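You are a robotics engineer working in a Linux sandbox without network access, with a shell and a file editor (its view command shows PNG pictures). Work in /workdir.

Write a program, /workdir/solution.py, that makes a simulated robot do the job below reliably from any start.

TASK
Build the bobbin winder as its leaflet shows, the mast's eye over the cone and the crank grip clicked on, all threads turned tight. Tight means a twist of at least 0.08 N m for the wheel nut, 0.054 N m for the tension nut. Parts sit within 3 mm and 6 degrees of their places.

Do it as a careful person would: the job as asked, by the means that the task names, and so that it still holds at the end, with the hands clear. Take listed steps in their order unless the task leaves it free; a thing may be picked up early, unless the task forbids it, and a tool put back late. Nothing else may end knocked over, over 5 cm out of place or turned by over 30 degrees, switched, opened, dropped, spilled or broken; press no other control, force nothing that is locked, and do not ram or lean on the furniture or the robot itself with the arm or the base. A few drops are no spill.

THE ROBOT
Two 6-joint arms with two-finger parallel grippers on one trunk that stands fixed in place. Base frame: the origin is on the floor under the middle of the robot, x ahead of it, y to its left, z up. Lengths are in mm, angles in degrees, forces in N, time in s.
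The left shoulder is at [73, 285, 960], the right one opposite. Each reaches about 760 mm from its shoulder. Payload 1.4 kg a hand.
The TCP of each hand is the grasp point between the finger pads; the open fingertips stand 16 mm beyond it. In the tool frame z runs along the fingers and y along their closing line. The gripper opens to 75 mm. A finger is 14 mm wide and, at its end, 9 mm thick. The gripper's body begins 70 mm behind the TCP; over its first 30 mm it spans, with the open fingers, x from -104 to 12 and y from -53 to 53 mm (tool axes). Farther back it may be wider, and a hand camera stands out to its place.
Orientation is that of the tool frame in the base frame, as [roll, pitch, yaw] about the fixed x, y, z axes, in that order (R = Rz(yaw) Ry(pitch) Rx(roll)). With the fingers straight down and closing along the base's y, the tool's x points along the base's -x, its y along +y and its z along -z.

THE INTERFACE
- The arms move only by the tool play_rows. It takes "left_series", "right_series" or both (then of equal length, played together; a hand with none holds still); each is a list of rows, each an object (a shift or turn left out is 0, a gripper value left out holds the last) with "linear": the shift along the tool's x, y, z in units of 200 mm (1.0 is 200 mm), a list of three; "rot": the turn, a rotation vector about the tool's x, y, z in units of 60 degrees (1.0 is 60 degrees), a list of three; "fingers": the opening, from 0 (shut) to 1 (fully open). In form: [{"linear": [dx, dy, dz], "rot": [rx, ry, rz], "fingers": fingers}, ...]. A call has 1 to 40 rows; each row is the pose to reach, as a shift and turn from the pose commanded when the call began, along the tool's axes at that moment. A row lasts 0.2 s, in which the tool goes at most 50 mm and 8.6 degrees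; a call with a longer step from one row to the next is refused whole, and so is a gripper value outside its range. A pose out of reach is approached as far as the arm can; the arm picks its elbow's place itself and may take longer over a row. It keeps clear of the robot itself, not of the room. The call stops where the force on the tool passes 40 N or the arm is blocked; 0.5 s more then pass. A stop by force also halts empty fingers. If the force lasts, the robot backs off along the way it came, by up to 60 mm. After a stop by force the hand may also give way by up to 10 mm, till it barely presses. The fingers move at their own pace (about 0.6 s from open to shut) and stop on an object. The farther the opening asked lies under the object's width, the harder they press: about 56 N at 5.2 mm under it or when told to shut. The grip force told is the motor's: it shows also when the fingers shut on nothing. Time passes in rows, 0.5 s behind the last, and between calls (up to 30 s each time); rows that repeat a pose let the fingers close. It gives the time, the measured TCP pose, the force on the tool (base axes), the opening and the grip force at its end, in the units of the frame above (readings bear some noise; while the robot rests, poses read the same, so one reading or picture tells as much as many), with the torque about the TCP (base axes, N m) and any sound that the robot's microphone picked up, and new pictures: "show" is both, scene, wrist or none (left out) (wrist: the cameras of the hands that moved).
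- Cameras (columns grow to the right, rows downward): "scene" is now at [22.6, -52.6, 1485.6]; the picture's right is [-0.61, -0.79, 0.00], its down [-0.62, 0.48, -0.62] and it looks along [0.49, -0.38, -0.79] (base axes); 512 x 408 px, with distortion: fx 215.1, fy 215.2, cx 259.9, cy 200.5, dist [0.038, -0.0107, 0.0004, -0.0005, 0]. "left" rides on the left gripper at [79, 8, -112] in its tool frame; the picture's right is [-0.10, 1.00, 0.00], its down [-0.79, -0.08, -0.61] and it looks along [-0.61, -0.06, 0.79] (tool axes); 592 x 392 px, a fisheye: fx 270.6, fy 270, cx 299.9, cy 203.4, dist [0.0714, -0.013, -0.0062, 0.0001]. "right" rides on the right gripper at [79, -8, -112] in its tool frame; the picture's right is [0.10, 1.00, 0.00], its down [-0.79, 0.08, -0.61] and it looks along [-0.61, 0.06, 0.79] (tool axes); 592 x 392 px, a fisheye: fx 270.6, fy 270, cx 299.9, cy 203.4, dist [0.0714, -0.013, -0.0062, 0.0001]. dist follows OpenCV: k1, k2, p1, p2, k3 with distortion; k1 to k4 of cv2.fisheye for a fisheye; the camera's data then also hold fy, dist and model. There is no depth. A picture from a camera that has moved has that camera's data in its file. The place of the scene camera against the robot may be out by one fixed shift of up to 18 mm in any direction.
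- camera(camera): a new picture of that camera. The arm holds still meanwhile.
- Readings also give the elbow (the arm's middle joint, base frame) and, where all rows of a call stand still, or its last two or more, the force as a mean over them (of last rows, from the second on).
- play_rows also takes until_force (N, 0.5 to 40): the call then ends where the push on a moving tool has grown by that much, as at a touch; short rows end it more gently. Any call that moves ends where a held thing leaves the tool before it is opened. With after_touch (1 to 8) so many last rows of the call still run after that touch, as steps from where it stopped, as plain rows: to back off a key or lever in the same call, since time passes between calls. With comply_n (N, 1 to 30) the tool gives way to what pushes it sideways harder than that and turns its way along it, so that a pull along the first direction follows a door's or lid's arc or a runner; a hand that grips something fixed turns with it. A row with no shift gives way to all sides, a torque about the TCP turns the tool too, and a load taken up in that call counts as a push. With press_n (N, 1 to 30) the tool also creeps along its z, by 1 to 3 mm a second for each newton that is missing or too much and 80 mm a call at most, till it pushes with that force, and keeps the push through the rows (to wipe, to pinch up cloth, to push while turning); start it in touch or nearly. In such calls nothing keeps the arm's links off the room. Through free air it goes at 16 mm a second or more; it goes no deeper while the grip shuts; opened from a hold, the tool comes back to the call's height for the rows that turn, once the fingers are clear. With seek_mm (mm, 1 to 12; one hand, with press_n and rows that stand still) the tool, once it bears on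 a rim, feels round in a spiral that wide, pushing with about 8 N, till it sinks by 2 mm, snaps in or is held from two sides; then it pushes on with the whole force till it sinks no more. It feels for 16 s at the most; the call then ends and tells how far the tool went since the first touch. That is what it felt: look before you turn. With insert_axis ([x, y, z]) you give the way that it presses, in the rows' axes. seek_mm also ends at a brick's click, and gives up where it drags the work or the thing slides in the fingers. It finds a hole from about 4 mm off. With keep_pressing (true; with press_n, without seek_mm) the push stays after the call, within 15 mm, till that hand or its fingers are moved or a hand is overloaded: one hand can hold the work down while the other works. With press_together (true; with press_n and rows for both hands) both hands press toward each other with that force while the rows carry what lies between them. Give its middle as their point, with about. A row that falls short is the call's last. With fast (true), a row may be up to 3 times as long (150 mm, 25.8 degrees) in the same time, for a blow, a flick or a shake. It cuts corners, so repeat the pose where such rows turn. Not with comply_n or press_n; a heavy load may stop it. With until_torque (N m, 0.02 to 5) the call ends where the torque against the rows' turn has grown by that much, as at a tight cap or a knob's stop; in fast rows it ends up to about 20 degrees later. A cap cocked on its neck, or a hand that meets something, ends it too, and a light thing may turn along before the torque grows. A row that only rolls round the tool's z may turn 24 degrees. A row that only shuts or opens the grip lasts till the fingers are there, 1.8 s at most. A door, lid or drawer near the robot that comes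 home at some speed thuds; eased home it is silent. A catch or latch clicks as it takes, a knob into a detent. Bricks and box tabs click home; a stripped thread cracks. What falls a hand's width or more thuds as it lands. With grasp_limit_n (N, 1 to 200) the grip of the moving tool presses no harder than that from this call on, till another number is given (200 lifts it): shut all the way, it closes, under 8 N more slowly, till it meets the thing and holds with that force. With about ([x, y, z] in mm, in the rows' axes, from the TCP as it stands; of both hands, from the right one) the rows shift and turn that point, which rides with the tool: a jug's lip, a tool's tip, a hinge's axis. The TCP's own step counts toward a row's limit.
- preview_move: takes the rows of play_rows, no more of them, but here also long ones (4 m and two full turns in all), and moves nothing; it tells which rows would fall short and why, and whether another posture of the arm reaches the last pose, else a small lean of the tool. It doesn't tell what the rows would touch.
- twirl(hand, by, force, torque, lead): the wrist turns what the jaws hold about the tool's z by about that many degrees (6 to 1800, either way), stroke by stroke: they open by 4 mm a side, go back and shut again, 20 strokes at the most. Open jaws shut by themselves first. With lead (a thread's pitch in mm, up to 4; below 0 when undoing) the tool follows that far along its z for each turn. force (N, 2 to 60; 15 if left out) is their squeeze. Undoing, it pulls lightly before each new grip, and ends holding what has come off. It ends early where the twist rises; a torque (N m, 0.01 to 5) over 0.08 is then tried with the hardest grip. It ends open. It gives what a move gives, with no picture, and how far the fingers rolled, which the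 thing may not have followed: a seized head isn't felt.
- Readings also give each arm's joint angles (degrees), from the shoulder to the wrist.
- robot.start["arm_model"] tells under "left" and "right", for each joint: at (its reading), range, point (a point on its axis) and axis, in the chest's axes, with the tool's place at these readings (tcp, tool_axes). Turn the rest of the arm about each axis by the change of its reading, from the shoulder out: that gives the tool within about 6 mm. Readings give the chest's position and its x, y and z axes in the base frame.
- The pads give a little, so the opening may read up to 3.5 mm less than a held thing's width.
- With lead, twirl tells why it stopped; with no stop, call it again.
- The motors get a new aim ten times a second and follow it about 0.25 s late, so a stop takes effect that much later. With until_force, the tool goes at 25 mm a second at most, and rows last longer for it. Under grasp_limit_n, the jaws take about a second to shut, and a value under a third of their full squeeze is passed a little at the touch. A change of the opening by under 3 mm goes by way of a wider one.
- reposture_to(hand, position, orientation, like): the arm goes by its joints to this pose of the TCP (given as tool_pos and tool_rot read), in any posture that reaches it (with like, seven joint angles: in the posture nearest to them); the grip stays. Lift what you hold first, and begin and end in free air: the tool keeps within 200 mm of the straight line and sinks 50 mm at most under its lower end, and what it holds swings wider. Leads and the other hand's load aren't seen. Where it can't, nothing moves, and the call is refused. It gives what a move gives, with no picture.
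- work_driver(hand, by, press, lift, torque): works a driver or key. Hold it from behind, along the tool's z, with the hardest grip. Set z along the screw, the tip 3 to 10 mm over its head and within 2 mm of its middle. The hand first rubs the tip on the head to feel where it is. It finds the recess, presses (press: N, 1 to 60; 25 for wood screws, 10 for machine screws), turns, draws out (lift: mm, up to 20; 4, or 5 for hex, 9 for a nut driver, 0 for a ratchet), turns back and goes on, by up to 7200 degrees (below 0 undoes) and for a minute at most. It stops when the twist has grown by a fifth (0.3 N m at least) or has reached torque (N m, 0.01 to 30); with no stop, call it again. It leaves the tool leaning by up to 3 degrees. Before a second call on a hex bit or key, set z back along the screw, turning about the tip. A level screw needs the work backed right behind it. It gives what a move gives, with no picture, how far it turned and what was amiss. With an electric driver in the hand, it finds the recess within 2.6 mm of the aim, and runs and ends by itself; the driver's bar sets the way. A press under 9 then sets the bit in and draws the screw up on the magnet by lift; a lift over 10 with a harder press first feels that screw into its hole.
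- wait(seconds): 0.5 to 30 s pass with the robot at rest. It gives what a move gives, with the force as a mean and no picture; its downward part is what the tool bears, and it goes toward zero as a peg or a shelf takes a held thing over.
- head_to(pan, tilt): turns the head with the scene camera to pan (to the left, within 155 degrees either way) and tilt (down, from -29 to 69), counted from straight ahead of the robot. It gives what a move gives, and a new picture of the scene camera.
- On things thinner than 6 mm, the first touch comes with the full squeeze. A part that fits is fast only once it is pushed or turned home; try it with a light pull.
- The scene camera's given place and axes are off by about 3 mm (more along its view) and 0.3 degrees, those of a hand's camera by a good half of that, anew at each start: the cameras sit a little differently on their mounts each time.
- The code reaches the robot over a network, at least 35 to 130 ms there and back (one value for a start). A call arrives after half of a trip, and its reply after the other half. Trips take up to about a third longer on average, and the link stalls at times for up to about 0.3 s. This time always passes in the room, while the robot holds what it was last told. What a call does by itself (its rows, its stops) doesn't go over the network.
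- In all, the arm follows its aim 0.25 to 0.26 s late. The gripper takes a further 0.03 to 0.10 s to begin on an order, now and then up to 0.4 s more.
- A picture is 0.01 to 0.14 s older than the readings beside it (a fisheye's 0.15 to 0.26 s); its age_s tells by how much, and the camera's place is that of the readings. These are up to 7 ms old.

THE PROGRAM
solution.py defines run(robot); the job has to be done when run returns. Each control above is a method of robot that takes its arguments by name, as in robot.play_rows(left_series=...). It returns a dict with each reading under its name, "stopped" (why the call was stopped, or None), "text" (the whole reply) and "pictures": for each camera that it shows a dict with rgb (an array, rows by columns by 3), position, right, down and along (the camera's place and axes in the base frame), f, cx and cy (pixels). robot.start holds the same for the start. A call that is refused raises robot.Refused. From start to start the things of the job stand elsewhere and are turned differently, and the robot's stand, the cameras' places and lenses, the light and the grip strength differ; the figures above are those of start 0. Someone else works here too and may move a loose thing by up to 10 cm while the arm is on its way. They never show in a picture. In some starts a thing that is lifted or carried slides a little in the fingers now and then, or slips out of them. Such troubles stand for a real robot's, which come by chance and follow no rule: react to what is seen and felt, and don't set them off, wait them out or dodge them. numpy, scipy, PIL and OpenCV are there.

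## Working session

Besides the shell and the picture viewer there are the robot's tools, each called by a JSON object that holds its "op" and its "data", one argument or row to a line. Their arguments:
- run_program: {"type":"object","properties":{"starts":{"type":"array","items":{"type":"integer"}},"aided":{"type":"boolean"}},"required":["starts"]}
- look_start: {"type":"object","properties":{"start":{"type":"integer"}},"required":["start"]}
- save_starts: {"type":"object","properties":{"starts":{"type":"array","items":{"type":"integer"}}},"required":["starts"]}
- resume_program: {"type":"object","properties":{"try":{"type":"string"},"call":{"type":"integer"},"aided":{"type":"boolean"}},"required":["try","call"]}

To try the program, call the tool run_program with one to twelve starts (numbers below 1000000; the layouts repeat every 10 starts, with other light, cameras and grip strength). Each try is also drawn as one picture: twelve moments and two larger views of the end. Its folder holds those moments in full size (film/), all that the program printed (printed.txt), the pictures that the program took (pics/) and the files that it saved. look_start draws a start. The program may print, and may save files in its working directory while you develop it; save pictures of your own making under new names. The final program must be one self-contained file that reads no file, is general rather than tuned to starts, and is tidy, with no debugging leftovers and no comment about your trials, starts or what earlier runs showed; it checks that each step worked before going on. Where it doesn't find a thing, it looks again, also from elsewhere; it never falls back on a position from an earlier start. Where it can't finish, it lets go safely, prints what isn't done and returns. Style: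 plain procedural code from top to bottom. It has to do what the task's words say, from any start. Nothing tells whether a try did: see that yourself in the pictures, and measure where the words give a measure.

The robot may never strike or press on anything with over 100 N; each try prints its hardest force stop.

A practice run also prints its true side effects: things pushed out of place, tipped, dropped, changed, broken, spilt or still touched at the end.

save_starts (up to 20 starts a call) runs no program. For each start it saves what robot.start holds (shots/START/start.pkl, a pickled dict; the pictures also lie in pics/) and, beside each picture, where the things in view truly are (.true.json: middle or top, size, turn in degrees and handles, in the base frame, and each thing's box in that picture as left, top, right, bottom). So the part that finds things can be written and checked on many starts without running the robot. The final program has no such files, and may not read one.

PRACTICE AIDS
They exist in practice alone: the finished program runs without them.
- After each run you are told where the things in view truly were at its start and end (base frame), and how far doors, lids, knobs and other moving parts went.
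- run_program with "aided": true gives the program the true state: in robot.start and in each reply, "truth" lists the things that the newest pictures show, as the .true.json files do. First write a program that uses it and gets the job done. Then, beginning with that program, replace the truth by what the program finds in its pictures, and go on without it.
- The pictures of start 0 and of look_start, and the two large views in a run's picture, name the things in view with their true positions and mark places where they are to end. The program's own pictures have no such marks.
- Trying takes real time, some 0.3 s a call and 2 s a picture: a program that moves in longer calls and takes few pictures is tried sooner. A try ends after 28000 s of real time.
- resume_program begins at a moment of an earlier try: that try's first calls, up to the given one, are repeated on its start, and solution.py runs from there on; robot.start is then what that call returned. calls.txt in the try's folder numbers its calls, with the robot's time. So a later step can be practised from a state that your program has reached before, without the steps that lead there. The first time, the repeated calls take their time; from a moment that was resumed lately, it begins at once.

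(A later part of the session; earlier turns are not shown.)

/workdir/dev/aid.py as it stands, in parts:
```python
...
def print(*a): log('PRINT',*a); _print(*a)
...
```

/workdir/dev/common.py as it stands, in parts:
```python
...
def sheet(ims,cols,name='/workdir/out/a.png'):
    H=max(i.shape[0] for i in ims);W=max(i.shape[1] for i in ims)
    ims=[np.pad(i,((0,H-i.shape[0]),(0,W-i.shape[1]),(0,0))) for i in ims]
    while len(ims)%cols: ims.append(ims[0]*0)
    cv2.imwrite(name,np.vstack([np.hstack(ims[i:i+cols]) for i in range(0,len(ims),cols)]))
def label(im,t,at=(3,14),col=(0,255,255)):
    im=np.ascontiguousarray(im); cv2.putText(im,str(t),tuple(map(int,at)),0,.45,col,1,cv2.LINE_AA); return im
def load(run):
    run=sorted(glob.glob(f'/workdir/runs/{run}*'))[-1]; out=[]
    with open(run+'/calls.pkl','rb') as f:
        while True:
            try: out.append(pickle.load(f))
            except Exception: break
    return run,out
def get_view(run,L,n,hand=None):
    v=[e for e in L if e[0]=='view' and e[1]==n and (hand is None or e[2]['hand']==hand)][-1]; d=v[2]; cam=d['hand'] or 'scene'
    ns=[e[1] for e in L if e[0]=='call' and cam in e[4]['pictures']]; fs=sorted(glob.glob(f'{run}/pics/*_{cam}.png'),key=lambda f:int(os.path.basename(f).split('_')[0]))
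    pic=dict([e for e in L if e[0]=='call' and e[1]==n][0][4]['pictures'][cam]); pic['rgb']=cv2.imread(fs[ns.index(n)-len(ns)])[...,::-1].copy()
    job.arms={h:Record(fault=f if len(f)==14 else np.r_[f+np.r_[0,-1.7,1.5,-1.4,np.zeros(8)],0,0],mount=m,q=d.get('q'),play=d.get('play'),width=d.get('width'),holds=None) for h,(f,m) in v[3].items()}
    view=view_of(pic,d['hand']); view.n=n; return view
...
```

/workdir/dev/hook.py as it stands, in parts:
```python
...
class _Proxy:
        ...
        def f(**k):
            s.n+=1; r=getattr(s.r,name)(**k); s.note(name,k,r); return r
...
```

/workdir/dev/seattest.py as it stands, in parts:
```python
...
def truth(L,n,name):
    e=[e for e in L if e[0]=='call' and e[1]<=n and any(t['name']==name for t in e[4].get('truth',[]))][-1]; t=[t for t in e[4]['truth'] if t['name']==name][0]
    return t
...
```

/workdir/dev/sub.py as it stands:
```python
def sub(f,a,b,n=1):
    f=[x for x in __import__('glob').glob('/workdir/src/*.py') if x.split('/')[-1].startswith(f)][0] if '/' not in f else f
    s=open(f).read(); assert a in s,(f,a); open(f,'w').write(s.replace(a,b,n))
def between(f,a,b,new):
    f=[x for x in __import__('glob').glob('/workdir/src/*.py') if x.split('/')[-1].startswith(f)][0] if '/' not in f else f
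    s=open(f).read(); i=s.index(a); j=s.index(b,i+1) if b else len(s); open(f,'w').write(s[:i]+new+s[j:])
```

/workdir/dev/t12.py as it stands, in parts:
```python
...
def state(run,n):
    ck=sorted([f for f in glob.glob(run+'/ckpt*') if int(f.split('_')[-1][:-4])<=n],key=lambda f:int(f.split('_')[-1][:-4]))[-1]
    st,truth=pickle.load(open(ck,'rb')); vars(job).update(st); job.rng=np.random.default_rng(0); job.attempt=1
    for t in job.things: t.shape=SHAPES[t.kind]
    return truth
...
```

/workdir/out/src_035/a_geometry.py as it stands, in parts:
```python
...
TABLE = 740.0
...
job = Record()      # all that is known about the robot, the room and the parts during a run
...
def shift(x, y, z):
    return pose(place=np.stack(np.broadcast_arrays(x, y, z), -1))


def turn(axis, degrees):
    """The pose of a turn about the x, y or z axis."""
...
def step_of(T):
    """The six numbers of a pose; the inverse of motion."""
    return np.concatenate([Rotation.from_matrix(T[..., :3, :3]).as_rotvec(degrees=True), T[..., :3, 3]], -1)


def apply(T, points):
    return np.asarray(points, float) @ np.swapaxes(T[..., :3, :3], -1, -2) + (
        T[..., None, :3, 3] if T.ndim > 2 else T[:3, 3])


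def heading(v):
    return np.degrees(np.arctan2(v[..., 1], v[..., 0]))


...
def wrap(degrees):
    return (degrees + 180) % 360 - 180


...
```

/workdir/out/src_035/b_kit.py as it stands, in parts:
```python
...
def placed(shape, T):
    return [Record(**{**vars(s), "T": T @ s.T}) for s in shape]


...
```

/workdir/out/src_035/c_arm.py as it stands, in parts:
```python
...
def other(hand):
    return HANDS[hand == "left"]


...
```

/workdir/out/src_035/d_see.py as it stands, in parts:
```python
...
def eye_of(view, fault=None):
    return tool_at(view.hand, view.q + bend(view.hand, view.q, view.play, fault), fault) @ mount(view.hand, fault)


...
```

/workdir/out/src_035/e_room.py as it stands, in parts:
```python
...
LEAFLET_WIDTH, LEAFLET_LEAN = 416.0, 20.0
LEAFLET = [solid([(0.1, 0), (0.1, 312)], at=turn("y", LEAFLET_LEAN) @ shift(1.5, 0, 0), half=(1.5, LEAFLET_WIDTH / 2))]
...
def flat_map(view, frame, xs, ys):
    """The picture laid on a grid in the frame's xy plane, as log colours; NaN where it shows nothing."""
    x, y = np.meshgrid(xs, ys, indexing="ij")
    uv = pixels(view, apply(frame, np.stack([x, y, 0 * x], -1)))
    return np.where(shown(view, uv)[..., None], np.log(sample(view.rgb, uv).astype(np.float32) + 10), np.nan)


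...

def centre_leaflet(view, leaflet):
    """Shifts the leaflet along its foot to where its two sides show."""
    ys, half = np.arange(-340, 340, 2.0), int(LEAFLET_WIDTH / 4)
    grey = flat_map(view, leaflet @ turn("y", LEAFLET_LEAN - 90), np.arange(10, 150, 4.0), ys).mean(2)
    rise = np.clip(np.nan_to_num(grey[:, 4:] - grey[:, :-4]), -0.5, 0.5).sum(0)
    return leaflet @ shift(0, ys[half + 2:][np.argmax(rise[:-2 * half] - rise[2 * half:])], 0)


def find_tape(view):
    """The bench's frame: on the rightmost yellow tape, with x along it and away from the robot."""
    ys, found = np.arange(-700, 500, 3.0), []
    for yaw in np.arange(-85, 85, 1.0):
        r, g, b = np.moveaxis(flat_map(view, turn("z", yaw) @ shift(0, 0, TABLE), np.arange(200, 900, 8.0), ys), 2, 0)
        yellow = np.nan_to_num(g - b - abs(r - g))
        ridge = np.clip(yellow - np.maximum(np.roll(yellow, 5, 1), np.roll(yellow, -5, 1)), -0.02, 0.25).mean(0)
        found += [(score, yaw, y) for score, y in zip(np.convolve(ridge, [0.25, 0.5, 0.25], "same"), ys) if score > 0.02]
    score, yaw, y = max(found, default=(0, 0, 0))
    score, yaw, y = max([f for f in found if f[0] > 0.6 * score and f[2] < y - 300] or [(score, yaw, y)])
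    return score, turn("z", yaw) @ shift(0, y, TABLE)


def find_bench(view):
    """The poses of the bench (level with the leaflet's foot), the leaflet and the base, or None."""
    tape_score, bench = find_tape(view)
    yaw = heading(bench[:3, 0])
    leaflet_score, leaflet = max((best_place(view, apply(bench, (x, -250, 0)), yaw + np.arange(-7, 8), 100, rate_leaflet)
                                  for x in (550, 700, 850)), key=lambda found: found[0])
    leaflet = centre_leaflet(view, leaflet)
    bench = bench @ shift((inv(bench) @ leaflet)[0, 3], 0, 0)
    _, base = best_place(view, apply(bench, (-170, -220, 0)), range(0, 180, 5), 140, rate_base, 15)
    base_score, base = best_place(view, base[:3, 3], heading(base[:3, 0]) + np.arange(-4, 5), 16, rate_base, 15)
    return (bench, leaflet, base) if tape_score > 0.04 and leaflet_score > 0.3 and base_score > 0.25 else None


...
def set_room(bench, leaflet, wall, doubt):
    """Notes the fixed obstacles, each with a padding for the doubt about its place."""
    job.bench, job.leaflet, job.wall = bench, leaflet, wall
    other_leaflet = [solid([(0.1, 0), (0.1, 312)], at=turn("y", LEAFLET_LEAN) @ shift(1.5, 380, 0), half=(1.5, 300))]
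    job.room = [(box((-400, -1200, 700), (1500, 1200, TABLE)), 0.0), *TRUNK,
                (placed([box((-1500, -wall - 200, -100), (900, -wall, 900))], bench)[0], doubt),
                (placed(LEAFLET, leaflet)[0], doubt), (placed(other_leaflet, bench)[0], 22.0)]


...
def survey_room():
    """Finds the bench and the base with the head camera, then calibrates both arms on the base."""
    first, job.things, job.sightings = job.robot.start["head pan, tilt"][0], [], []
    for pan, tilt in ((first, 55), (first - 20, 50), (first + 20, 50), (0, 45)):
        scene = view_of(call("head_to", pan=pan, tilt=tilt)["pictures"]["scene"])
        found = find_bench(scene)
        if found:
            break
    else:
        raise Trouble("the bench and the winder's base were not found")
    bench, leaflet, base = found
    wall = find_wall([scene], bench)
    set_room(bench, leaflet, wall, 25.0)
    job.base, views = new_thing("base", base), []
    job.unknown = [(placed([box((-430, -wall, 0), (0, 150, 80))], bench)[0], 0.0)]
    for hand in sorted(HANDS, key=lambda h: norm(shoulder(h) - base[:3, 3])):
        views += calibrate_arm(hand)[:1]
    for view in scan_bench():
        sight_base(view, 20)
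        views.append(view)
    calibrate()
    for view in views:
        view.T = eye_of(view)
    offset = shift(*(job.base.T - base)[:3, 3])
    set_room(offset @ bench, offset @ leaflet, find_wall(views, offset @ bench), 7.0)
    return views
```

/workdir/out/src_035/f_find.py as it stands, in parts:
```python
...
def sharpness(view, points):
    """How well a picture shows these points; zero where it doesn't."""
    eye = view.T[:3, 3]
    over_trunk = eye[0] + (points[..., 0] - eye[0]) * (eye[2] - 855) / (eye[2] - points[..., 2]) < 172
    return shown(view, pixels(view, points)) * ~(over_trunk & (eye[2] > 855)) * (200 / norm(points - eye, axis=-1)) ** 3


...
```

```bash
cd /workdir && cat dev/t12.py dev/common.py dev/hook.py dev/aid.py dev/mock.py dev/x_mast.py; ls runs | tail -40; df -h . | tail -1
```

```text
exec(open('/workdir/dev/common.py').read())
def state(run,n):
    ck=sorted([f for f in glob.glob(run+'/ckpt*') if int(f.split('_')[-1][:-4])<=n],key=lambda f:int(f.split('_')[-1][:-4]))[-1]
    st,truth=pickle.load(open(ck,'rb')); vars(job).update(st); job.rng=np.random.default_rng(0); job.attempt=1
    for t in job.things: t.shape=SHAPES[t.kind]
    return truth
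ims=[]
if __name__=='__main__':
  for arg in sys.argv[1:]:
    r,a,b=arg.split(':'); a,b=int(a),int(b); run,L=load(r); state(run,a); arms=job.arms
    views=[get_view(run,L,e[1]) for e in L if e[0]=='view' and a<=e[1]<=b and e[2]['hand']]; mast=[t for t in job.things if t.kind=='mast'][0]; mast.T=None
    t0=time.process_time(); _g=guess_by_wire; tag={}
    def guess_by_wire(v,m):
        g=_g(v,m)
        for x in g: x.wire=True
        return g
    G=guesses_about(views,mast); guess_by_wire=_g
    print(arg,len(views),'cpu',round(time.process_time()-t0,1))
    for g in G[:4]: print('  ',round(g.rating,2),'wire' if hasattr(g,'wire') else 'foot',apply(g.T,[(0,0,0),(0,0,MAST_TOP),(*MAST_EYE,MAST_TOP)]).round(0).tolist())
    if G:
        for v in best_views(views,apply(G[0].T,(0,0,90)),2): ims.append(label(crop(v,SHAPES['mast'],G[0].T,(-10,-10,90),130,360),f'{r[-3:]}:{v.n} {G[0].rating:.2f}'))
  sheet(ims,4)
import sys,glob,pickle,time,os
for f in sorted(glob.glob('/workdir/src/*.py')): exec(compile(open(f).read(),f,'exec'),globals())
np.set_printoptions(precision=2,suppress=True,linewidth=200)
def canvas(view,sc=2,g=.7):
    im=cv2.resize(view.rgb[...,::-1],None,fx=sc,fy=sc,interpolation=cv2.INTER_CUBIC); return (255*(im/255.)**g).astype(np.uint8)
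def dots(im,uv,sc,col=(0,255,0),r=12):
    for p in np.reshape(uv,(-1,2)):
        if abs(p).max()<2000: cv2.circle(im,tuple(np.round(((p+.5)*sc-.5)*16).astype(int)),r,col,-1,cv2.LINE_AA,4)
def draw(im,view,shape,T,sc,col=(0,255,0),cover=(),r=12): dots(im,visible_edges(view,shape,T,cover)[1],sc,col,r)
def sheet(ims,cols,name='/workdir/out/a.png'):
    H=max(i.shape[0] for i in ims);W=max(i.shape[1] for i in ims)
    ims=[np.pad(i,((0,H-i.shape[0]),(0,W-i.shape[1]),(0,0))) for i in ims]
    while len(ims)%cols: ims.append(ims[0]*0)
    cv2.imwrite(name,np.vstack([np.hstack(ims[i:i+cols]) for i in range(0,len(ims),cols)]))
def label(im,t,at=(3,14),col=(0,255,255)):
    im=np.ascontiguousarray(im); cv2.putText(im,str(t),tuple(map(int,at)),0,.45,col,1,cv2.LINE_AA); return im
def load(run):
    run=sorted(glob.glob(f'/workdir/runs/{run}*'))[-1]; out=[]
    with open(run+'/calls.pkl','rb') as f:
        while True:
            try: out.append(pickle.load(f))
            except Exception: break
    return run,out
def get_view(run,L,n,hand=None):
    v=[e for e in L if e[0]=='view' and e[1]==n and (hand is None or e[2]['hand']==hand)][-1]; d=v[2]; cam=d['hand'] or 'scene'
    ns=[e[1] for e in L if e[0]=='call' and cam in e[4]['pictures']]; fs=sorted(glob.glob(f'{run}/pics/*_{cam}.png'),key=lambda f:int(os.path.basename(f).split('_')[0]))
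    pic=dict([e for e in L if e[0]=='call' and e[1]==n][0][4]['pictures'][cam]); pic['rgb']=cv2.imread(fs[ns.index(n)-len(ns)])[...,::-1].copy()
    job.arms={h:Record(fault=f if len(f)==14 else np.r_[f+np.r_[0,-1.7,1.5,-1.4,np.zeros(8)],0,0],mount=m,q=d.get('q'),play=d.get('play'),width=d.get('width'),holds=None) for h,(f,m) in v[3].items()}
    view=view_of(pic,d['hand']); view.n=n; return view
def reading(r,h): return pose(Rotation.from_euler('xyz',r[h+'_tool_rot'],degrees=True).as_matrix(),r[h+'_tool_pos'])
def crop(v,shape,T,p,half=13,size=220,raw=False,cover=(),more=()):
    c=pixels(v,apply(T,p)); d=norm(apply(T,p)-v.T[:3,3]); hp=half*270/d; sc=size/2/hp
    M=np.array([[sc,0,size/2-sc*c[0]],[0,sc,size/2-sc*c[1]]]); im=cv2.warpAffine(v.rgb[...,::-1],M,(size,size),flags=cv2.INTER_CUBIC).astype(float)
    lo,hi=np.percentile(im,[1,98]); im=(255*np.clip((im-lo*.6)/(hi-lo*.6+1),0,1)**.8).astype(np.uint8)
    if not raw:
        for (sh,TT,cv),col in zip([(shape,T,cover)]+list(more),[(0,0,255),(0,255,0),(255,255,0),(255,0,255)]*9):
            for u in visible_edges(v,sh,TT,cv)[1]:
                if abs(M@np.r_[u,1]).max()<2000: cv2.circle(im,tuple(np.round((M@np.r_[u,1])*16).astype(int)),13,col,-1,cv2.LINE_AA,4)
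    return im[::-1,::-1].copy()
def dimfit(make,P,free,items,spread,iters=4,prior=1.5):
    """items: records with view,T,cover. Gauss-Newton on the shape's numbers with poses free."""
    from scipy.spatial import cKDTree
    P=dict(P); P0=dict(P)
    for it in range(iters):
        H=np.eye(len(free))/prior**2; g=np.array([(P0[k]-P[k])/prior**2 for k in free]); sc=[]
        for m in items:
            v=m.view; T0=getattr(m,'T0',m.T); f=fit_edges(v,lambda at:visible_edges(v,make(P),at,m.cover),m.T,spread,(3,2,2),T0); m.T=f.T; m.score=f.score; sc.append(f.score)
            E,uv,nn=visible_edges(v,make(P),m.T,m.cover)
            if len(E)<10: continue
            reach=3 if it<iters-2 else 2
            off,con=nearest_edges(v.rgb.astype(np.float32),uv,nn,reach); w=np.clip(con/.06,0,1)**2/(1+(off/(.3*reach+.2))**2)**2*E[:,9]
            moved=project(v,apply(inv(v.T)@m.T,E[:,:3]+.05*np.eye(3)[:,None])); sl=np.sum((moved-uv)*nn,-1).T/.05
            Jp=np.column_stack([np.radians(np.cross(E[:,:3],sl)),sl]); Jd=[]
            for k in free:
                E2=outline(v,make({**P,k:P[k]+.05}),m.T); d,i=cKDTree(np.c_[E2[:,:3],E2[:,6:9]*2]).query(np.c_[E[:,:3],E[:,6:9]*2]); dd=E2[i,:3]-E[:,:3]; dd-=np.sum(dd*E[:,3:6],1,keepdims=True)*E[:,3:6]
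                Jd.append(np.where(norm(dd,axis=1)<.08,np.sum(dd*sl,1)/.05,0))
            Jd=np.array(Jd).T; A=Jp.T@(Jp*w[:,None])+np.diag(1/np.square(spread)); B=Jp.T@(Jd*w[:,None])
            H+=Jd.T@(Jd*w[:,None])-B.T@np.linalg.solve(A,B); g+=Jd.T@(w*off)-B.T@np.linalg.solve(A,Jp.T@(w*off)-step_of(inv(T0)@m.T)/np.square(spread))
        st=np.linalg.solve(H,g)
        for k,s in zip(free,st): P[k]+=float(np.clip(1.3*s,-1,1))
    print('score',np.round(np.mean(sc),3),len(items),{k:(round(P[k],2),round(float(s),2)) for k,s in zip(free,np.sqrt(np.diag(inv(H))))})
    return P
def plot(series,W=330,H=330,title=''):
    im=np.full((H,W,3),255,np.uint8); P=np.vstack([np.c_[x,y] for x,y in series]); lo,hi=P.min(0),P.max(0); hi=np.maximum(hi,lo+1e-6)
    f=lambda p:np.c_[20+(p[:,0]-lo[0])/(hi[0]-lo[0])*(W-30),H-20-(p[:,1]-lo[1])/(hi[1]-lo[1])*(H-40)].astype(np.int32)
    for v in (0,):
        cv2.polylines(im,[f(np.array([[lo[0],v],[hi[0],v]])),f(np.array([[v,lo[1]],[v,hi[1]]]))],False,(200,200,200))
    for (x,y),c in zip(series,[(200,0,0),(0,0,200),(0,150,0),(150,0,150),(0,130,200)]*5):
        u=f(np.c_[x,y]); cv2.polylines(im,[u],False,c,1,cv2.LINE_AA)
        for p in u: cv2.circle(im,tuple(map(int,p)),2,c,-1)
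    return label(im,f'{title} x {lo[0]:.1f}..{hi[0]:.1f} y {lo[1]:.2f}..{hi[1]:.2f}',col=(0,0,0))

# ---- dev only
import pickle as _pk, time as _time, sys as _sys, traceback as _tb, os as _os
np.set_printoptions(precision=2,suppress=True,linewidth=200)
class _Proxy:
    def __init__(s,robot): s.r=robot; s.start=robot.start; s.Refused=robot.Refused; s.n=0; s.f=open('calls.pkl','wb'); s.truth={}; s.note('start',{},robot.start); s.last=robot.start
    def note(s,name,k,r):
        if r.get('truth'): s.newest=r['truth']
        for t in r.get('truth',[]):
            key=t['name']
            if key=='tension disc':
                ds=[k_ for k_ in s.truth if k_.startswith(key)]; near=[k_ for k_ in ds if norm(np.subtract(s.truth[k_]['centre'],t['centre']))<5]
                key=near[0] if near else key+str(len(ds))
            s.truth[key]=t
        rr=dict(r); rr['pictures']={c:{a:b for a,b in p.items() if a!='rgb'} for c,p in r.get('pictures',{}).items()}
        _pk.dump(('call',s.n,name,k,rr),s.f); s.f.flush(); s.last=r if 'clock' in r else s.last
    def __getattr__(s,name):
        def f(**k):
            s.n+=1; r=getattr(s.r,name)(**k); s.note(name,k,r); return r
        return f
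def log(*a):
    t=' '.join(str(round(float(x),2)) if isinstance(x,(float,np.floating)) else str(x) for x in a)
    with open('log.txt','a') as f: f.write(f'[{job.robot.n} {job.robot.last["clock"]:.0f}] {t}\n')
def save(*a): _pk.dump(a,job.robot.f); job.robot.f.flush()
_view_of=view_of
def view_of(picture,hand=None):
    v=_view_of(picture,hand); v.n=job.robot.n; save('view',v.n,{k:x for k,x in vars(v).items() if k not in('rgb','open','slopes','maps','tints')},{h:(a.fault,a.mount) for h,a in job.arms.items()}); return v
_fit=fit
def fit(view,shape,T,spread,search=0.,cover=(),guesses=(np.eye(4),)):
    f=_fit(view,shape,T,spread,search,cover,guesses); name=[k for k,x in SHAPES.items() if x is shape]; f.name=name
    if _sys._getframe(1).f_code.co_name not in _QUIET: save('fit',view.n,name[0] if name else shape,T,f.T,f.score,f.count,view.T,list(cover))
    return f
_QUIET=set()
def checkpoint(tag):
    log('CHECKPOINT',tag); st={k:v for k,v in vars(job).items() if k not in('robot','fa')}
    _pk.dump((st,job.robot.truth),open(f'ckpt_{job.robot.n}.pkl','wb'))
def restore(robot,path):
    st,truth=_pk.load(open(path,'rb')); vars(job).clear(); vars(job).update(st); job.robot=robot; robot.truth=truth; robot.n=int(path.split('_')[-1][:-4]); robot.newest=[]
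    for t in job.things:
        if t.kind in SHAPES and not getattr(t,'own_shape',False): t.shape=SHAPES[t.kind]
_run=globals().get('run')
def run(robot):
    p=_Proxy(robot); job.robot=p; t0=_time.process_time()
    try: (globals().get('main') or _run)(p)
    except Exception: log(_tb.format_exc()); print(_tb.format_exc()[-400:])
    log('END cpu',_time.process_time()-t0)
def sounds(): return [l for l in job.robot.last['text'].split(chr(10)) if not l.startswith(('left','right','chest','head','clock'))]
def resume(robot,run,n):
    restore(robot,_glob.glob(f'/workdir/runs/{run}_*/ckpt_{n}.pkl')[0]); r=robot.wait(seconds=0.5); was={h:a.q for h,a in job.arms.items()}; note_readings(r)
    for h in HANDS:
        if abs(was[h]-job.arms[h].q).max()>0.3: log('resume differs',h,job.arms[h].q-was[h]); take_over(h)
import glob as _glob
NAMES={'washer':'thrust washer','wheel':'drive wheel','wheel nut':'wheel nut','crank grip':'crank grip','spindle':'winder spindle','tyre':'rubber tyre','bobbin':'plastic bobbin','disc':'tension disc0','disc2':'tension disc1','spring':'tension spring','tension nut':'tension nut','rod':'cone rod','seat':'cone seat','cone':'winding cone'}
def true_base():
    b=job.robot.truth.get('winder base'); return b and shift(*b['centre'][:2],TABLE)@turn('z',b['yaw'])
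def true_of(part,origin=None):
    if true_base() is None or where(part) is None: return None
    n=NAMES.get(part.kind,'thread mast').rstrip('0'); off=true_base()@inv(job.base.T); p=apply(off,where(part)[:3,3])
    ts=[t for t in job.robot.newest if t['name']==n]
    if not ts: return None
    t=min(ts,key=lambda t:norm(np.array(t['centre'])-p)); c=apply(inv(true_base()),t['centre'])
    c=c-[0,0,t['size'][2]/2] if part.kind!='mast' else c-(inv(job.base.T)@where(part))[:3,:3]@[-29,-20.5,79]
    return np.r_[c-(0 if origin is None else origin),t['tilt']].round(1)
def inb(T): return (inv(job.base.T)@T)[:3,3]
def tl(T): return int(round((180-lean(T))*np.sign(-T[2,0])))
def wrapf(name,after=None,before=None):
    f=globals()[name]
    def g(*a,**k):
        if before: before(*a,**k)
        r=f(*a,**k)
        if after: after(r,*a,**k)
        return r
    globals()[name]=g
def caller(n=3): return _sys._getframe(n).f_code.co_name
def _m(r,w,touching=False):
    part=w.part
    log('  touch' if touching else '  near',r.round(1),'true',true_of(part,inb(mouth_of(w.step))),'slip',step_of(inv(part.grasped)@part.in_hand)[3:].round(1),'sc',job.hs,job.bs,*(['SLID',part.slid] if part.slid else []))
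wrapf('measure',_m)
wrapf('sight_held',lambda r,*a,**k:setattr(job,'hs',round(r.score,2)))
wrapf('sight_base',lambda r,*a,**k:setattr(job,'bs',round(r.score,2)))
wrapf('pick',lambda r,hand,part,G,lift=True:log(' picked w',job.arms[hand].width,'sc',getattr(job,'hs',0),'slip',step_of(inv(part.grasped)@part.in_hand).round(1),'err',true_of(part,inb(where(part))),*(['SLID',part.slid] if part.slid else [])),lambda hand,part,G,lift=True:log(' pick',part.kind,hand,'tilt',tl(part.T@G),'at',G[:3,3].round(0)))
def _ft(r,view,thing,search=0.):
    if caller(3)=='approach' or caller(4)=='inspect': log('  see',thing.kind,'pick' if caller(3)=='approach' else 'insp',r.score,r.colour,(r.T-thing.T)[:3,3].round(1))
wrapf('fit_thing',_ft)
wrapf('find',lambda r,views,th:log(' find',th.kind,r,len(views),true_of(th,inb(th.T)) if r else ''))
wrapf('inspect_mast',lambda r,m,h:log(' inspect mast',r,true_of(m,inb(m.T))))
wrapf('find_again',None,lambda th:log(' FIND AGAIN',th.kind))
wrapf('lay_down',lambda r,hand,part,T:log(' laid',part.kind,T[:3,3].round(0),'err',true_of(part,inb(T))))
wrapf('is_seated',lambda r,part,step,views:log(' seated',r,len(views),'seen',None if part.T is None else (inb(part.T)-inb(mouth_of(step))-[0,0,step.rest-step.mouth]).round(1),'true',true_of(part,inb(mouth_of(step))+[0,0,step.rest-step.mouth])))
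wrapf('lower_cone',lambda r,w:log('  cone lowered',r))
wrapf('sight_rod',lambda r,v:log('   rod top',(inb(first('rod').T@shift(0,0,85))-[*HOLE,91]).round(1),'true',true_of(first('rod'),np.array([*HOLE,6]))))
_call0=call
def call(control,**k):
    try: return _call0(control,**k)
    except Trouble as t: log('  REFUSED',t); raise
def _tk0(hand): job.tk=(job.arms[hand].q,job.robot.last['clock'])
def _tk1(r,hand):
    d=job.arms[hand].q-job.tk[0]
    if abs(d).max()>0.35: log('  takeover moved',d.round(1),job.robot.last['clock']-job.tk[1])
wrapf('take_over',_tk1,_tk0)
wrapf('plan_work',lambda w,*a:log(' work yaw',w.yaw,'stroke',w.stroke,'tilt',tl(tool_over(w,UP))))
wrapf('sight_crank',lambda r,v,a:log('   crank',r,heading(first('wheel').seat[:3,0])))
wrapf('eye_is_over_cone',lambda r,m:log(' eye',r,heading(m.seat[:3,0])))
wrapf('has_entered',lambda r,w:log('  in?',r,foot_of(w).round(1)))
wrapf('rub',lambda r,w,m,rad,*a:log('  rub',np.round(m[:2],1),rad,foot_of(w).round(1)))
wrapf('lower',lambda r,w:log('  lowered',r))
wrapf('catches',lambda r,w,m:log('  catches',r))
wrapf('withdraw',None,lambda w:log('  withdraw'))
wrapf('bear_down',lambda r,w,n:log('  push',n,foot_of(w).round(1)))
def _o(r,w,place,to,*a,**k):
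    if to>0: log('  stroke',round(turned_by(w)),'M',r[w.hand+'_moment'][2],'w',job.arms[w.hand].width,'z',foot_of(w)[2],'STOP' if r['stopped'] else '')
wrapf('swing',_o)
def _c(r,control,**k):
    s=[l for l in sounds() if l.strip() and 'picture' not in l]
    if r.get('stopped') and 'until_torque' not in k or any(w in r['text'] for w in ('click','thud','crack','heard','sound')): log('  TEXT',r.get('stopped'),s)
wrapf('call',_c)
def _sr(views):
    for h in HANDS: log(h,job.arms[h].fault.round(1),sum(s.hand==h and s.site is not None for s in job.sightings))
    if true_base() is not None: log('base off',step_of(inv(true_base())@job.base.T),'wall',job.wall)
wrapf('survey_room',_sr)
wrapf('find_parts',lambda r,v:checkpoint('survey'))
wrapf('fit_on',lambda r,part,step:log('RESULT',step.kind,r,'cpu',int(_time.process_time())),lambda part,step:log('STEP',step.kind,job.attempt))
wrapf('do_step',lambda r,step:checkpoint(step.kind))
_print=print
def print(*a): log('PRINT',*a); _print(*a)
_QUIET|={'<listcomp>'}
_fit2=fit
def _sv(r,view,part,touching=False): save('fit',view.n,part.kind,r.T,r.T,r.score,r.count,view.T,[])
wrapf('sight_held',_sv)
wrapf('drag',None,lambda part,p:log(' DRAG',part.kind,p.hand,round(p.cost),p.way.round(0),'lean',round(180-lean(p.tool)),'from',part.T[:3,3].round(0),'spot',apply(inv(part.T),p.spot).round(0)))
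wrapf('plan_detour',lambda p,part,goal:log(' detour',part.kind,round(min(p.cost,999))))
wrapf('rate_turning',lambda c,*a:log(' turning',c.round(0)))
def _tm():
    t=[t for t in job.robot.newest if t['name']=='thread mast']; b=job.robot.truth.get('winder base')
    return (wrap(t[0]['yaw']-b['yaw']),t[0]['tilt']) if t and b else None
def _s0(w): job.ih=w.part.in_hand; job.ev=dict(in_hand=w.part.in_hand,held=inv(w.offset)@tool(w.hand),hand=w.hand,base=job.base.T,things=[(t.kind,t.T) for t in job.things if t is not w.part])
def _s1(r,w):
    a,b=job.fa[-2:]; T=job.ev['held']@w.part.in_hand; save('side',a.view.n,job.ev,T,a.score,a.view.T)
    log('   side foot',a.score,a.count,'arm',b.score,b.count,'base',job.bs,'corr',w.correction.round(1),'yaw',round(yaw_on_base(T)),round(lean(T)),'true',_tm())
wrapf('fit_along',lambda r,*a:setattr(job,'fa',getattr(job,'fa',[])[-1:]+[r]))
wrapf('sight_from_side',_s1,_s0)
wrapf('watch',lambda r,w:log('  watch',r,round(norm((tool(other(w.hand))@mount(other(w.hand))-w.mouth)[:3,3]))))
"""shape test of the handling code with a robot that follows exactly and fits that always agree"""
exec(open('/workdir/dev/common.py').read())
run_,L=load(sys.argv[1]); v0=get_view(run_,L,[e[1] for e in L if e[0]=='view' and e[2]['hand']][3])
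ck=sorted(glob.glob(run_+'/ckpt*'),key=lambda f:int(f.split('_')[-1][:-4]))[0]
st,truth=pickle.load(open(ck,'rb')); vars(job).update(st); job.rng=np.random.default_rng(0); job.things=[t for t in job.things]
for t in job.things: t.shape=SHAPES[t.kind]; t.done=False; t.wrong_yaws=[]; t.missed=[]
class R:
    Refused=KeyError; n=0; tq=0; w={'left':75,'right':75}; pics=0; A={}
    def reposture_to(s,**k): return s.play_rows()
    def play_rows(s,**k):
        s.n+=1; r={'text':'','stopped':None}
        for h,a in job.arms.items():
            f=k.get(h+'_series',[{}])[-1].get('fingers')
            if f is not None:
                near=a.holds or min((t for t in job.things if t.kind in GRIPS and t.T is not None),key=lambda t:norm(part_balls(placed(t.shape,t.T))[:,:3]-apply(tool(h),(0,0,PAD)),axis=1).min()+(20*t.done))
                s.w[h]=75*f if f else GRIPS[near.kind][0]
            A=a.aim if h+'_series' not in k or 'linear' not in k[h+'_series'][0] else tool_at(h,joints_for(h,a.aim,AS_READ)-DROOP-FRICTION*a.way,AS_READ); A=s.A.setdefault(h,A) if h+'_series' not in k or 'linear' not in k[h+'_series'][0] else A; s.A[h]=A
            r[h+'_tool_rot']=Rotation.from_matrix(A[:3,:3]).as_euler('xyz',degrees=True); r[h+'_tool_pos']=A[:3,3]; r[h+'_grip_width']=s.w[h]; r[h+'_joint angles']=[0]*7
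            if a.holds and a.holds.kind=='crank grip': r['text']='heard: snap'
        if 'until_torque' in k: s.tq+=1; r['stopped']='twist' if s.tq%6>3 else None
        return r
job.robot=R(); job.reply=job.robot.play_rows()
def look(hand):
    job.robot.pics+=1; return view_of(dict(rgb=v0.rgb,position=(0,0,0),right=(1,0,0),down=(0,1,0),along=(0,0,1),**v0.lens),hand)
def fit(view,shape,T,spread,search=0.,cover=(),guesses=None): return Record(T=T,info=np.eye(6),score=.9,count=200,view=view)
def likeness(t,k): return np.ones(t.shape[:-1])
def turn_to_crank(*a): return True
def inspect_mast(m,h): return True
def calibrate(): pass
_c=catches
def catches(w,m): _c(w,m); return True
_tb=turned_by
def turned_by(w): return _tb(w)*(0.2 if sys._getframe(1).f_code.co_name=='tighten' else 1)
_me=measure
def measure(w,t=False):
    f=_me(w,t); return f-[0,0,20] if sys._getframe(1).f_code.co_name=='tighten' else f
_p=pick
def pick(hand,part,G,lift=True): print('  pick',part.kind,hand,end=''); _p(hand,part,G,lift)
_y=loaded
def loaded(hand,tools,point,forces): return joints_for(hand,pose(place=forces*2*UP*(sys._getframe(2).f_code.co_name not in('pick','lay_down','catches')))@tools)
for step in STEPS:
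    t=time.time(); do_step(step); print(' |',step.kind,job.robot.n,job.robot.pics,f'{time.time()-t:.0f}s')
recover(); [park(h) for h in HANDS]
def main(robot):
    wake(robot); get_ready()
    for st in STEPS[11:]: do_step(st)
027_start89
028_start90
028_start91
028_start92
028_start93
028_start94
028_start95
028_start96
028_start97
028_start98
028_start99
029_start105
029_start106
030_start112
030_start116
030_start117
030_start119
031_start120
031_start121
031_start122
031_start123
031_start124
031_start125
031_start126
031_start127
031_start128
031_start129
032_start133
033_start120
033_start122
033_start124
033_start125
033_start126
033_start129
034_start130
034_start132
034_start134
034_start136
034_start139
034_start146
/dev/vda        252G  7.4G   74G  10% /
```

```bash
cd /workdir && cat > dev/t13.py <<'EOF'
exec(open('/workdir/dev/t12.py').read().split("ims=[]")[0])
ims=[]
for r in sys.argv[1:]:
    run,L=load(r); n=min(int(f.split('_')[-1][:-4]) for f in glob.glob(run+'/ckpt*')); truth=state(run,n); arms=job.arms
    views=[get_view(run,L,e[1]) for e in L if e[0]=='view' and e[1]<=n and e[2]['hand']]; job.arms=arms
    for v in views: v.T=eye_of(v)
    xs,ys=np.arange(-50,50,1.0),np.arange(-260,260,1.0)
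    fr=job.leaflet.copy(); 
    maps=[flat_map(v,fr,xs,ys) for v in views]; W=[sharpness(v,apply(fr,np.stack(np.meshgrid(xs,ys,[0],indexing='ij'),-1)[:,:,0]))[...,None]**2 for v in views]
    M=sum(np.nan_to_num(m)*w for m,w in zip(maps,W))/(sum(W)+1e-9)
    im=np.clip(np.exp(M)-10,0,255).astype(np.uint8)[::-1,::-1,::-1].copy(); im[49,::6]=(0,0,255); im[:,260-208][::4]=(0,0,255); im[:,260+208][::4]=(0,0,255)
    ims.append(label(im,r+' z%.0f'%(fr[2,3]-TABLE)))
sheet(ims,2)
EOF
python dev/t13.py 031_start12{0..9} 034_start136 034_start146 && echo ok
```

```text
ok
```

View /workdir/out/a.png

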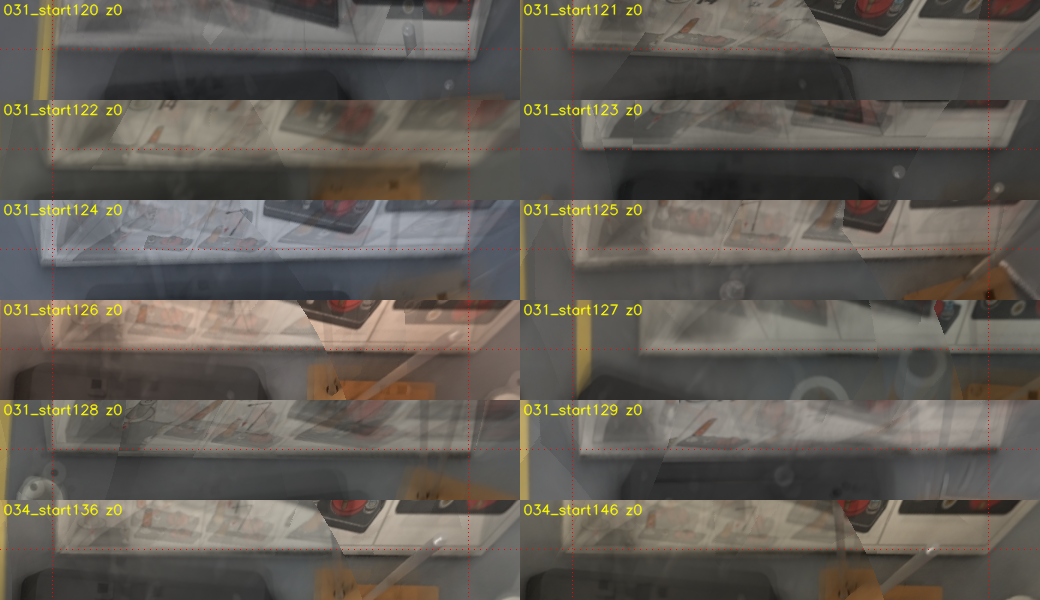

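```bash
cd /workdir && cat dev/sub.py && python - <<'EOF'
exec(open('dev/sub.py').read())
between('e','def centre_leaflet(view, leaflet):','def find_tape(view):','''def rises(views, frame, xs, ys, axis):
    """Along one axis of a grid, how much lighter all pictures together get over four cells."""
    greys = [np.moveaxis(flat_map(view, frame, xs, ys).mean(2), axis, 0) for view in views]
    return np.pad(sum(np.clip(np.nan_to_num(grey[4:] - grey[:-4]), -0.4, 0.4).sum(1) for grey in greys), 2)


def settle_leaflet(views, leaflet):
    """Moves the leaflet to where its light foot and its two sides show."""
    xs, ys, half = np.arange(-40, 30, 1.0), np.arange(-340, 340, 2.0), int(LEAFLET_WIDTH / 4)
    frames = leaflet @ turn("z", np.arange(-3, 3.1, 0.5))
    foot = np.array([rises(views, frame, xs, np.arange(-180, 181, 5.0), 0) for frame in frames])
    i, j = np.unravel_index(np.argmax(foot), foot.shape)
    leaflet = frames[i] @ shift(xs[j], 0, 0)
    sides = rises(views, leaflet @ turn("y", LEAFLET_LEAN - 90), np.arange(10, 150, 4.0), ys, 1)
    return leaflet @ shift(0, ys[half:][np.argmax(sides[:-2 * half] - sides[2 * half:])], 0)


''')
sub('e','leaflet = centre_leaflet(view, leaflet)','leaflet = settle_leaflet([view], leaflet)')
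sub('e','set_room(offset @ bench, offset @ leaflet, find_wall','set_room(offset @ bench, settle_leaflet(views, offset @ leaflet), find_wall')
EOF
cat > dev/t13.py <<'EOF'
exec(open('/workdir/dev/t12.py').read().split("ims=[]")[0])
ims=[]
for r in sys.argv[1:]:
    run,L=load(r); n=min(int(f.split('_')[-1][:-4]) for f in glob.glob(run+'/ckpt*')); truth=state(run,n); arms=job.arms
    ev=[e for e in L if e[0]=='view' and e[1]<=n]
    scene=get_view(run,L,ev[0][1]); views=[get_view(run,L,e[1]) for e in ev if e[2]['hand']]; job.arms=arms
    hands=[v.hand for v in views]; k=hands.index(other(hands[0]))
    views=[views[0],views[k]]+views[k+6:k+12]
    for v in views: v.T=eye_of(v)
    xs,ys=np.arange(-50,50,1.0),np.arange(-260,260,1.0)
    bench,lf,base=find_bench(scene); lf=shift(*(job.base.T-base)[:3,3])@lf
    t=time.process_time(); fr=settle_leaflet(views,lf); t=time.process_time()-t
    tr=[x for k_,x in truth.items() if 'leaflet' in k_]; tr=min(tr,key=lambda x:norm(np.array(x['centre'])-fr[:3,3]))
    print(r,len(views),step_of(inv(lf)@fr)[2:5].round(1),'true centre',apply(inv(fr@turn('y',20)),tr['centre']).round(1),'yaw',round(wrap(tr['yaw']-heading(fr[:3,0])),1),round(t,1),'wall',job.wall)
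    maps=[flat_map(v,fr,xs,ys) for v in views]; W=[sharpness(v,apply(fr,np.stack(np.meshgrid(xs,ys,[0],indexing='ij'),-1)[:,:,0]))[...,None]**2 for v in views]
    M=sum(np.nan_to_num(m)*w for m,w in zip(maps,W))/(sum(W)+1e-9)
    im=np.clip(np.exp(M)-10,0,255).astype(np.uint8)[::-1,::-1,::-1].copy(); im[49,::6]=(0,0,255); im[:,260-208][::4]=(0,0,255); im[:,260+208][::4]=(0,0,255)
    ims.append(label(im,r+' z%.0f'%(fr[2,3]-TABLE)))
sheet(ims,2)
EOF
python dev/t13.py 031_start12{0..9} 034_start136 034_start146 028_start9{0..9} && echo ok
```

```text
def sub(f,a,b,n=1):
    f=[x for x in __import__('glob').glob('/workdir/src/*.py') if x.split('/')[-1].startswith(f)][0] if '/' not in f else f
    s=open(f).read(); assert a in s,(f,a); open(f,'w').write(s.replace(a,b,n))
def between(f,a,b,new):
    f=[x for x in __import__('glob').glob('/workdir/src/*.py') if x.split('/')[-1].startswith(f)][0] if '/' not in f else f
    s=open(f).read(); i=s.index(a); j=s.index(b,i+1) if b else len(s); open(f,'w').write(s[:i]+new+s[j:])
031_start120 8 [ -1.   -5.2 -11.9] true centre [ 39.4   7.5 155.9] yaw -89.5 0.1 wall 594.0Traceback (most recent call last):
  File "/workdir/dev/t13.py", line 13, in <module>
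    tr=[x for k_,x in truth.items() if 'leaflet' in k_]; tr=min(tr,key=lambda x:norm(np.array(x['centre'])-fr[:3,3]))
                                                            ~~~^^^^^^^^^^^^^^^^^^^^^^^^^^^^^^^^^^^^^^^^^^^^^^^^^^^^^^
ValueError: min() iterable argument is empty
```

```bash
cd /workdir && python - <<'EOF'
s=open('dev/t13.py').read()
s=s.replace("tr=[x for k_,x in truth.items() if 'leaflet' in k_]; tr=","tr=[x for e in L if e[0]=='call' for x in e[4].get('truth',[]) if 'leaflet' in x['name']] or [dict(centre=[0,0,0],yaw=0)]; tr=")
open('dev/t13.py','w').write(s)
EOF
python dev/t13.py 031_start12{0..9} 034_start136 034_start146 028_start9{0..9} && echo ok
```

```text
031_start120 8 [ -1.   -5.2 -11.9] true centre [ 39.4   7.5 155.9] yaw -89.5 0.1 wall 594.0
031_start121 8 [-1.5 -9.1 -3.8] true centre [ 37.  21. 155.] yaw -89.0 0.2 wall 586.0
031_start122 8 [  0. -17.   4.] true centre [ 43.4   1.2 157.3] yaw -90.0 0.1 wall 586.0
031_start123 8 [ -0.  -3. -10.] true centre [ 40.9  -8.5 156.4] yaw -90.5 0.1 wall 608.0
031_start124 8 [  1.5 -14.3  11.6] true centre [ 31.7 -15.5 153.1] yaw -91.5 0.1 wall 588.0
031_start125 8 [  2.  -10.   -0.3] true centre [ 26.  -18.7 151. ] yaw -92.0 0.1 wall 600.0
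031_start126 8 [-0.5 -6.1 -5.9] true centre [-254.8  270.2 -880.2] yaw -44.5 0.1 wall 590.0
031_start127 8 [ 0.5 -8.5 55.9] true centre [ 37.1 -12.7 155. ] yaw -91.0 0.1 wall 594.0
031_start128 8 [ 0. -7.  0.] true centre [ 34.4   1.5 154.1] yaw -90.5 0.1 wall 588.0
031_start129 8 [ 1.  -4.9 -8.1] true centre [ 34.   -2.9 153.9] yaw -91.0 0.1 wall 598.0
034_start136 8 [ 0. -9. -2.] true centre [ 41.6   3.9 156.7] yaw -90.0 0.1 wall 592.0
034_start146 8 [ 0. -8. 14.] true centre [ 40.2   3.8 156.2] yaw -90.0 0.1 wall 592.0
028_start90 8 [-1.  -5.   2.1] true centre [ 39.   10.7 155.7] yaw -89.5 0.1 wall 592.0
028_start91 8 [-0.5 -9.   0.1] true centre [-263.8  278.  -883.5] yaw -44.0 0.1 wall 590.0
028_start92 8 [ -0.5 -16.   -1.9] true centre [ 43.4   0.8 157.3] yaw -90.0 0.1 wall 590.0
028_start93 8 [ 1.  -2.9 -8.1] true centre [ 39.7  -9.  156. ] yaw -91.0 0.1 wall 608.0
028_start94 8 [  1.5 -11.1   3.7] true centre [-354.7  267.3 -916.6] yaw -43.5 0.1 wall 594.0
028_start95 8 [  2.  -10.4  11.6] true centre [ 27.7 -18.  151.6] yaw -92.0 0.1 wall 588.0
028_start96 8 [-0.5  0.   4. ] true centre [ 42.2   5.9 156.9] yaw -89.5 0.1 wall 586.0
028_start97 8 [ 1.5 -7.   1.8] true centre [-344.6  378.9 -912.9] yaw -1.5 0.1 wall 592.0
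028_start98 8 [-0. -3.  6.] true centre [ 37.4   1.2 155.1] yaw -90.5 0.1 wall 584.0
028_start99 8 [ 0.5 -3.9 -8. ] true centre [ 35.3  -4.9 154.4] yaw -90.5 0.1 wall 602.0
ok
```

View /workdir/out/a.png

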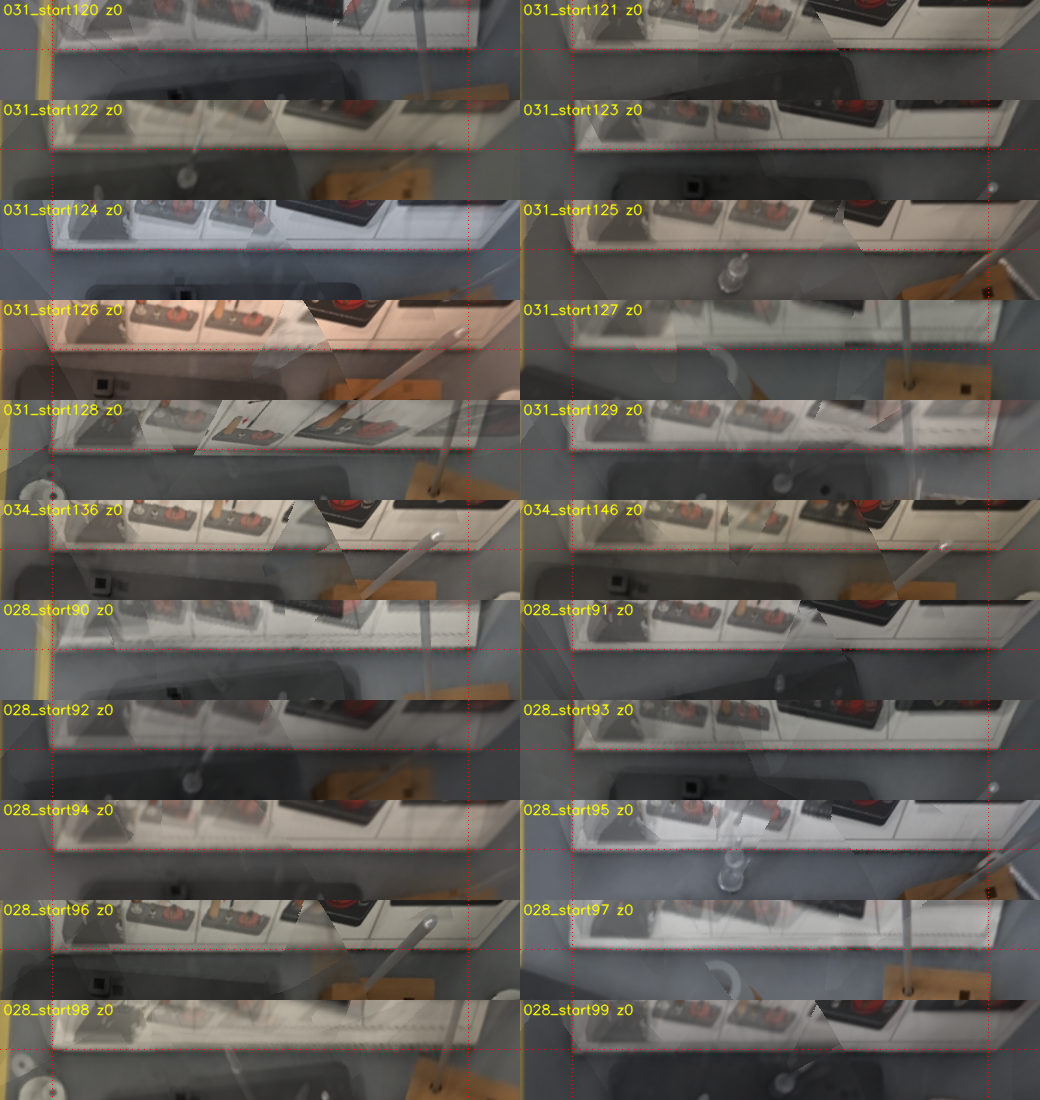

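```bash
cd /workdir && python - <<'EOF'
exec(open('dev/sub.py').read())
sub('e','(placed(LEAFLET, leaflet)[0], doubt), (placed(other_leaflet','(placed(LEAFLET, leaflet)[0], doubt - 5), (placed(other_leaflet')
s=open('dev/t12.py').read()
s=s.replace("run,L=load(r); state(run,a); arms=job.arms\n","run,L=load(r); state(run,a); arms=job.arms; job.leaflet=refined(run,L); job.arms=arms\n")
s=s.replace("ims=[]\n","""def refined(run,L):
    n=min(int(f.split('_')[-1][:-4]) for f in glob.glob(run+'/ckpt*')); arms=job.arms
    ev=[e for e in L if e[0]=='view' and e[1]<=n]; views=[get_view(run,L,e[1]) for e in ev if e[2]['hand']]; job.arms=arms
    hands=[v.hand for v in views]; k=hands.index(other(hands[0])); views=[views[0],views[k]]+views[k+6:k+12]
    for v in views: v.T=eye_of(v)
    return settle_leaflet(views,job.leaflet)
ims=[]
""",1)
open('dev/t12.py','w').write(s)
EOF
grep -E "STEP|PRINT|FIND|find mast|inspect mast" runs/034_start136/log.txt | tail -40
```

```text
[511 1042]  FIND AGAIN mast
[559 1144]  find mast False 12 
[559 1144] PRINT Trying the mast again: the mast was not found
[565 1150] STEP mast 8
[565 1150]  FIND AGAIN mast
[593 1202]  find mast True 8 [-139.9  -54.9   -4.7   93. ]
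[601 1227] PRINT Trying the mast again: the fingers missed the mast
[607 1235] STEP mast 9
[616 1247]  inspect mast False [-137.3  -54.6   -6.3   93. ]
[616 1247]  FIND AGAIN mast
[625 1263]  find mast True 3 [-184.8  -63.8  -12.9   93. ]
[630 1296] PRINT Trying the mast again: the mast isn't where it was
[638 1309] STEP mast 10
[647 1320]  inspect mast False [-186.   -66.3  -11.7   93. ]
[647 1320]  FIND AGAIN mast
[650 1325]  find mast False 1 
[695 1418]  find mast False 12 
[695 1418] PRINT Trying the mast again: the mast was not found
[701 1429] STEP mast 11
[701 1429]  FIND AGAIN mast
[745 1521]  find mast False 12 
[745 1521] PRINT Trying the mast again: the mast was not found
[751 1528] STEP mast 12
[751 1528]  FIND AGAIN mast
[780 1581]  find mast True 7 [-173.6  -56.9   -5.6   93. ]
[783 1601] PRINT Trying the mast again: the mast isn't where it was
[789 1610] STEP mast 13
[798 1622]  inspect mast False [-176.4  -62.9  -14.6   93. ]
[798 1622]  FIND AGAIN mast
[809 1644]  find mast True 3 [-231.3 -113.8  -16.5   93. ]
[827 1681]  inspect mast False [-182.8 -120.8   -3.    93. ]
[827 1681]  FIND AGAIN mast
[849 1729]  find mast True 6 [-42.2  22.8   9.8  93. ]
[867 1776]  inspect mast False [-45.9  23.    4.9  93. ]
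[867 1776]  FIND AGAIN mast
[895 1845]  find mast True 6 [-183.   -62.6   -8.3   93. ]
[903 1881] PRINT Trying the mast again: the fingers missed the mast
    for st in STEPS[11:]: do_step(st)
[906 1885] PRINT globals().get('main') or _run)(p)
    for st in STEPS[11:]: do_step(st)
```

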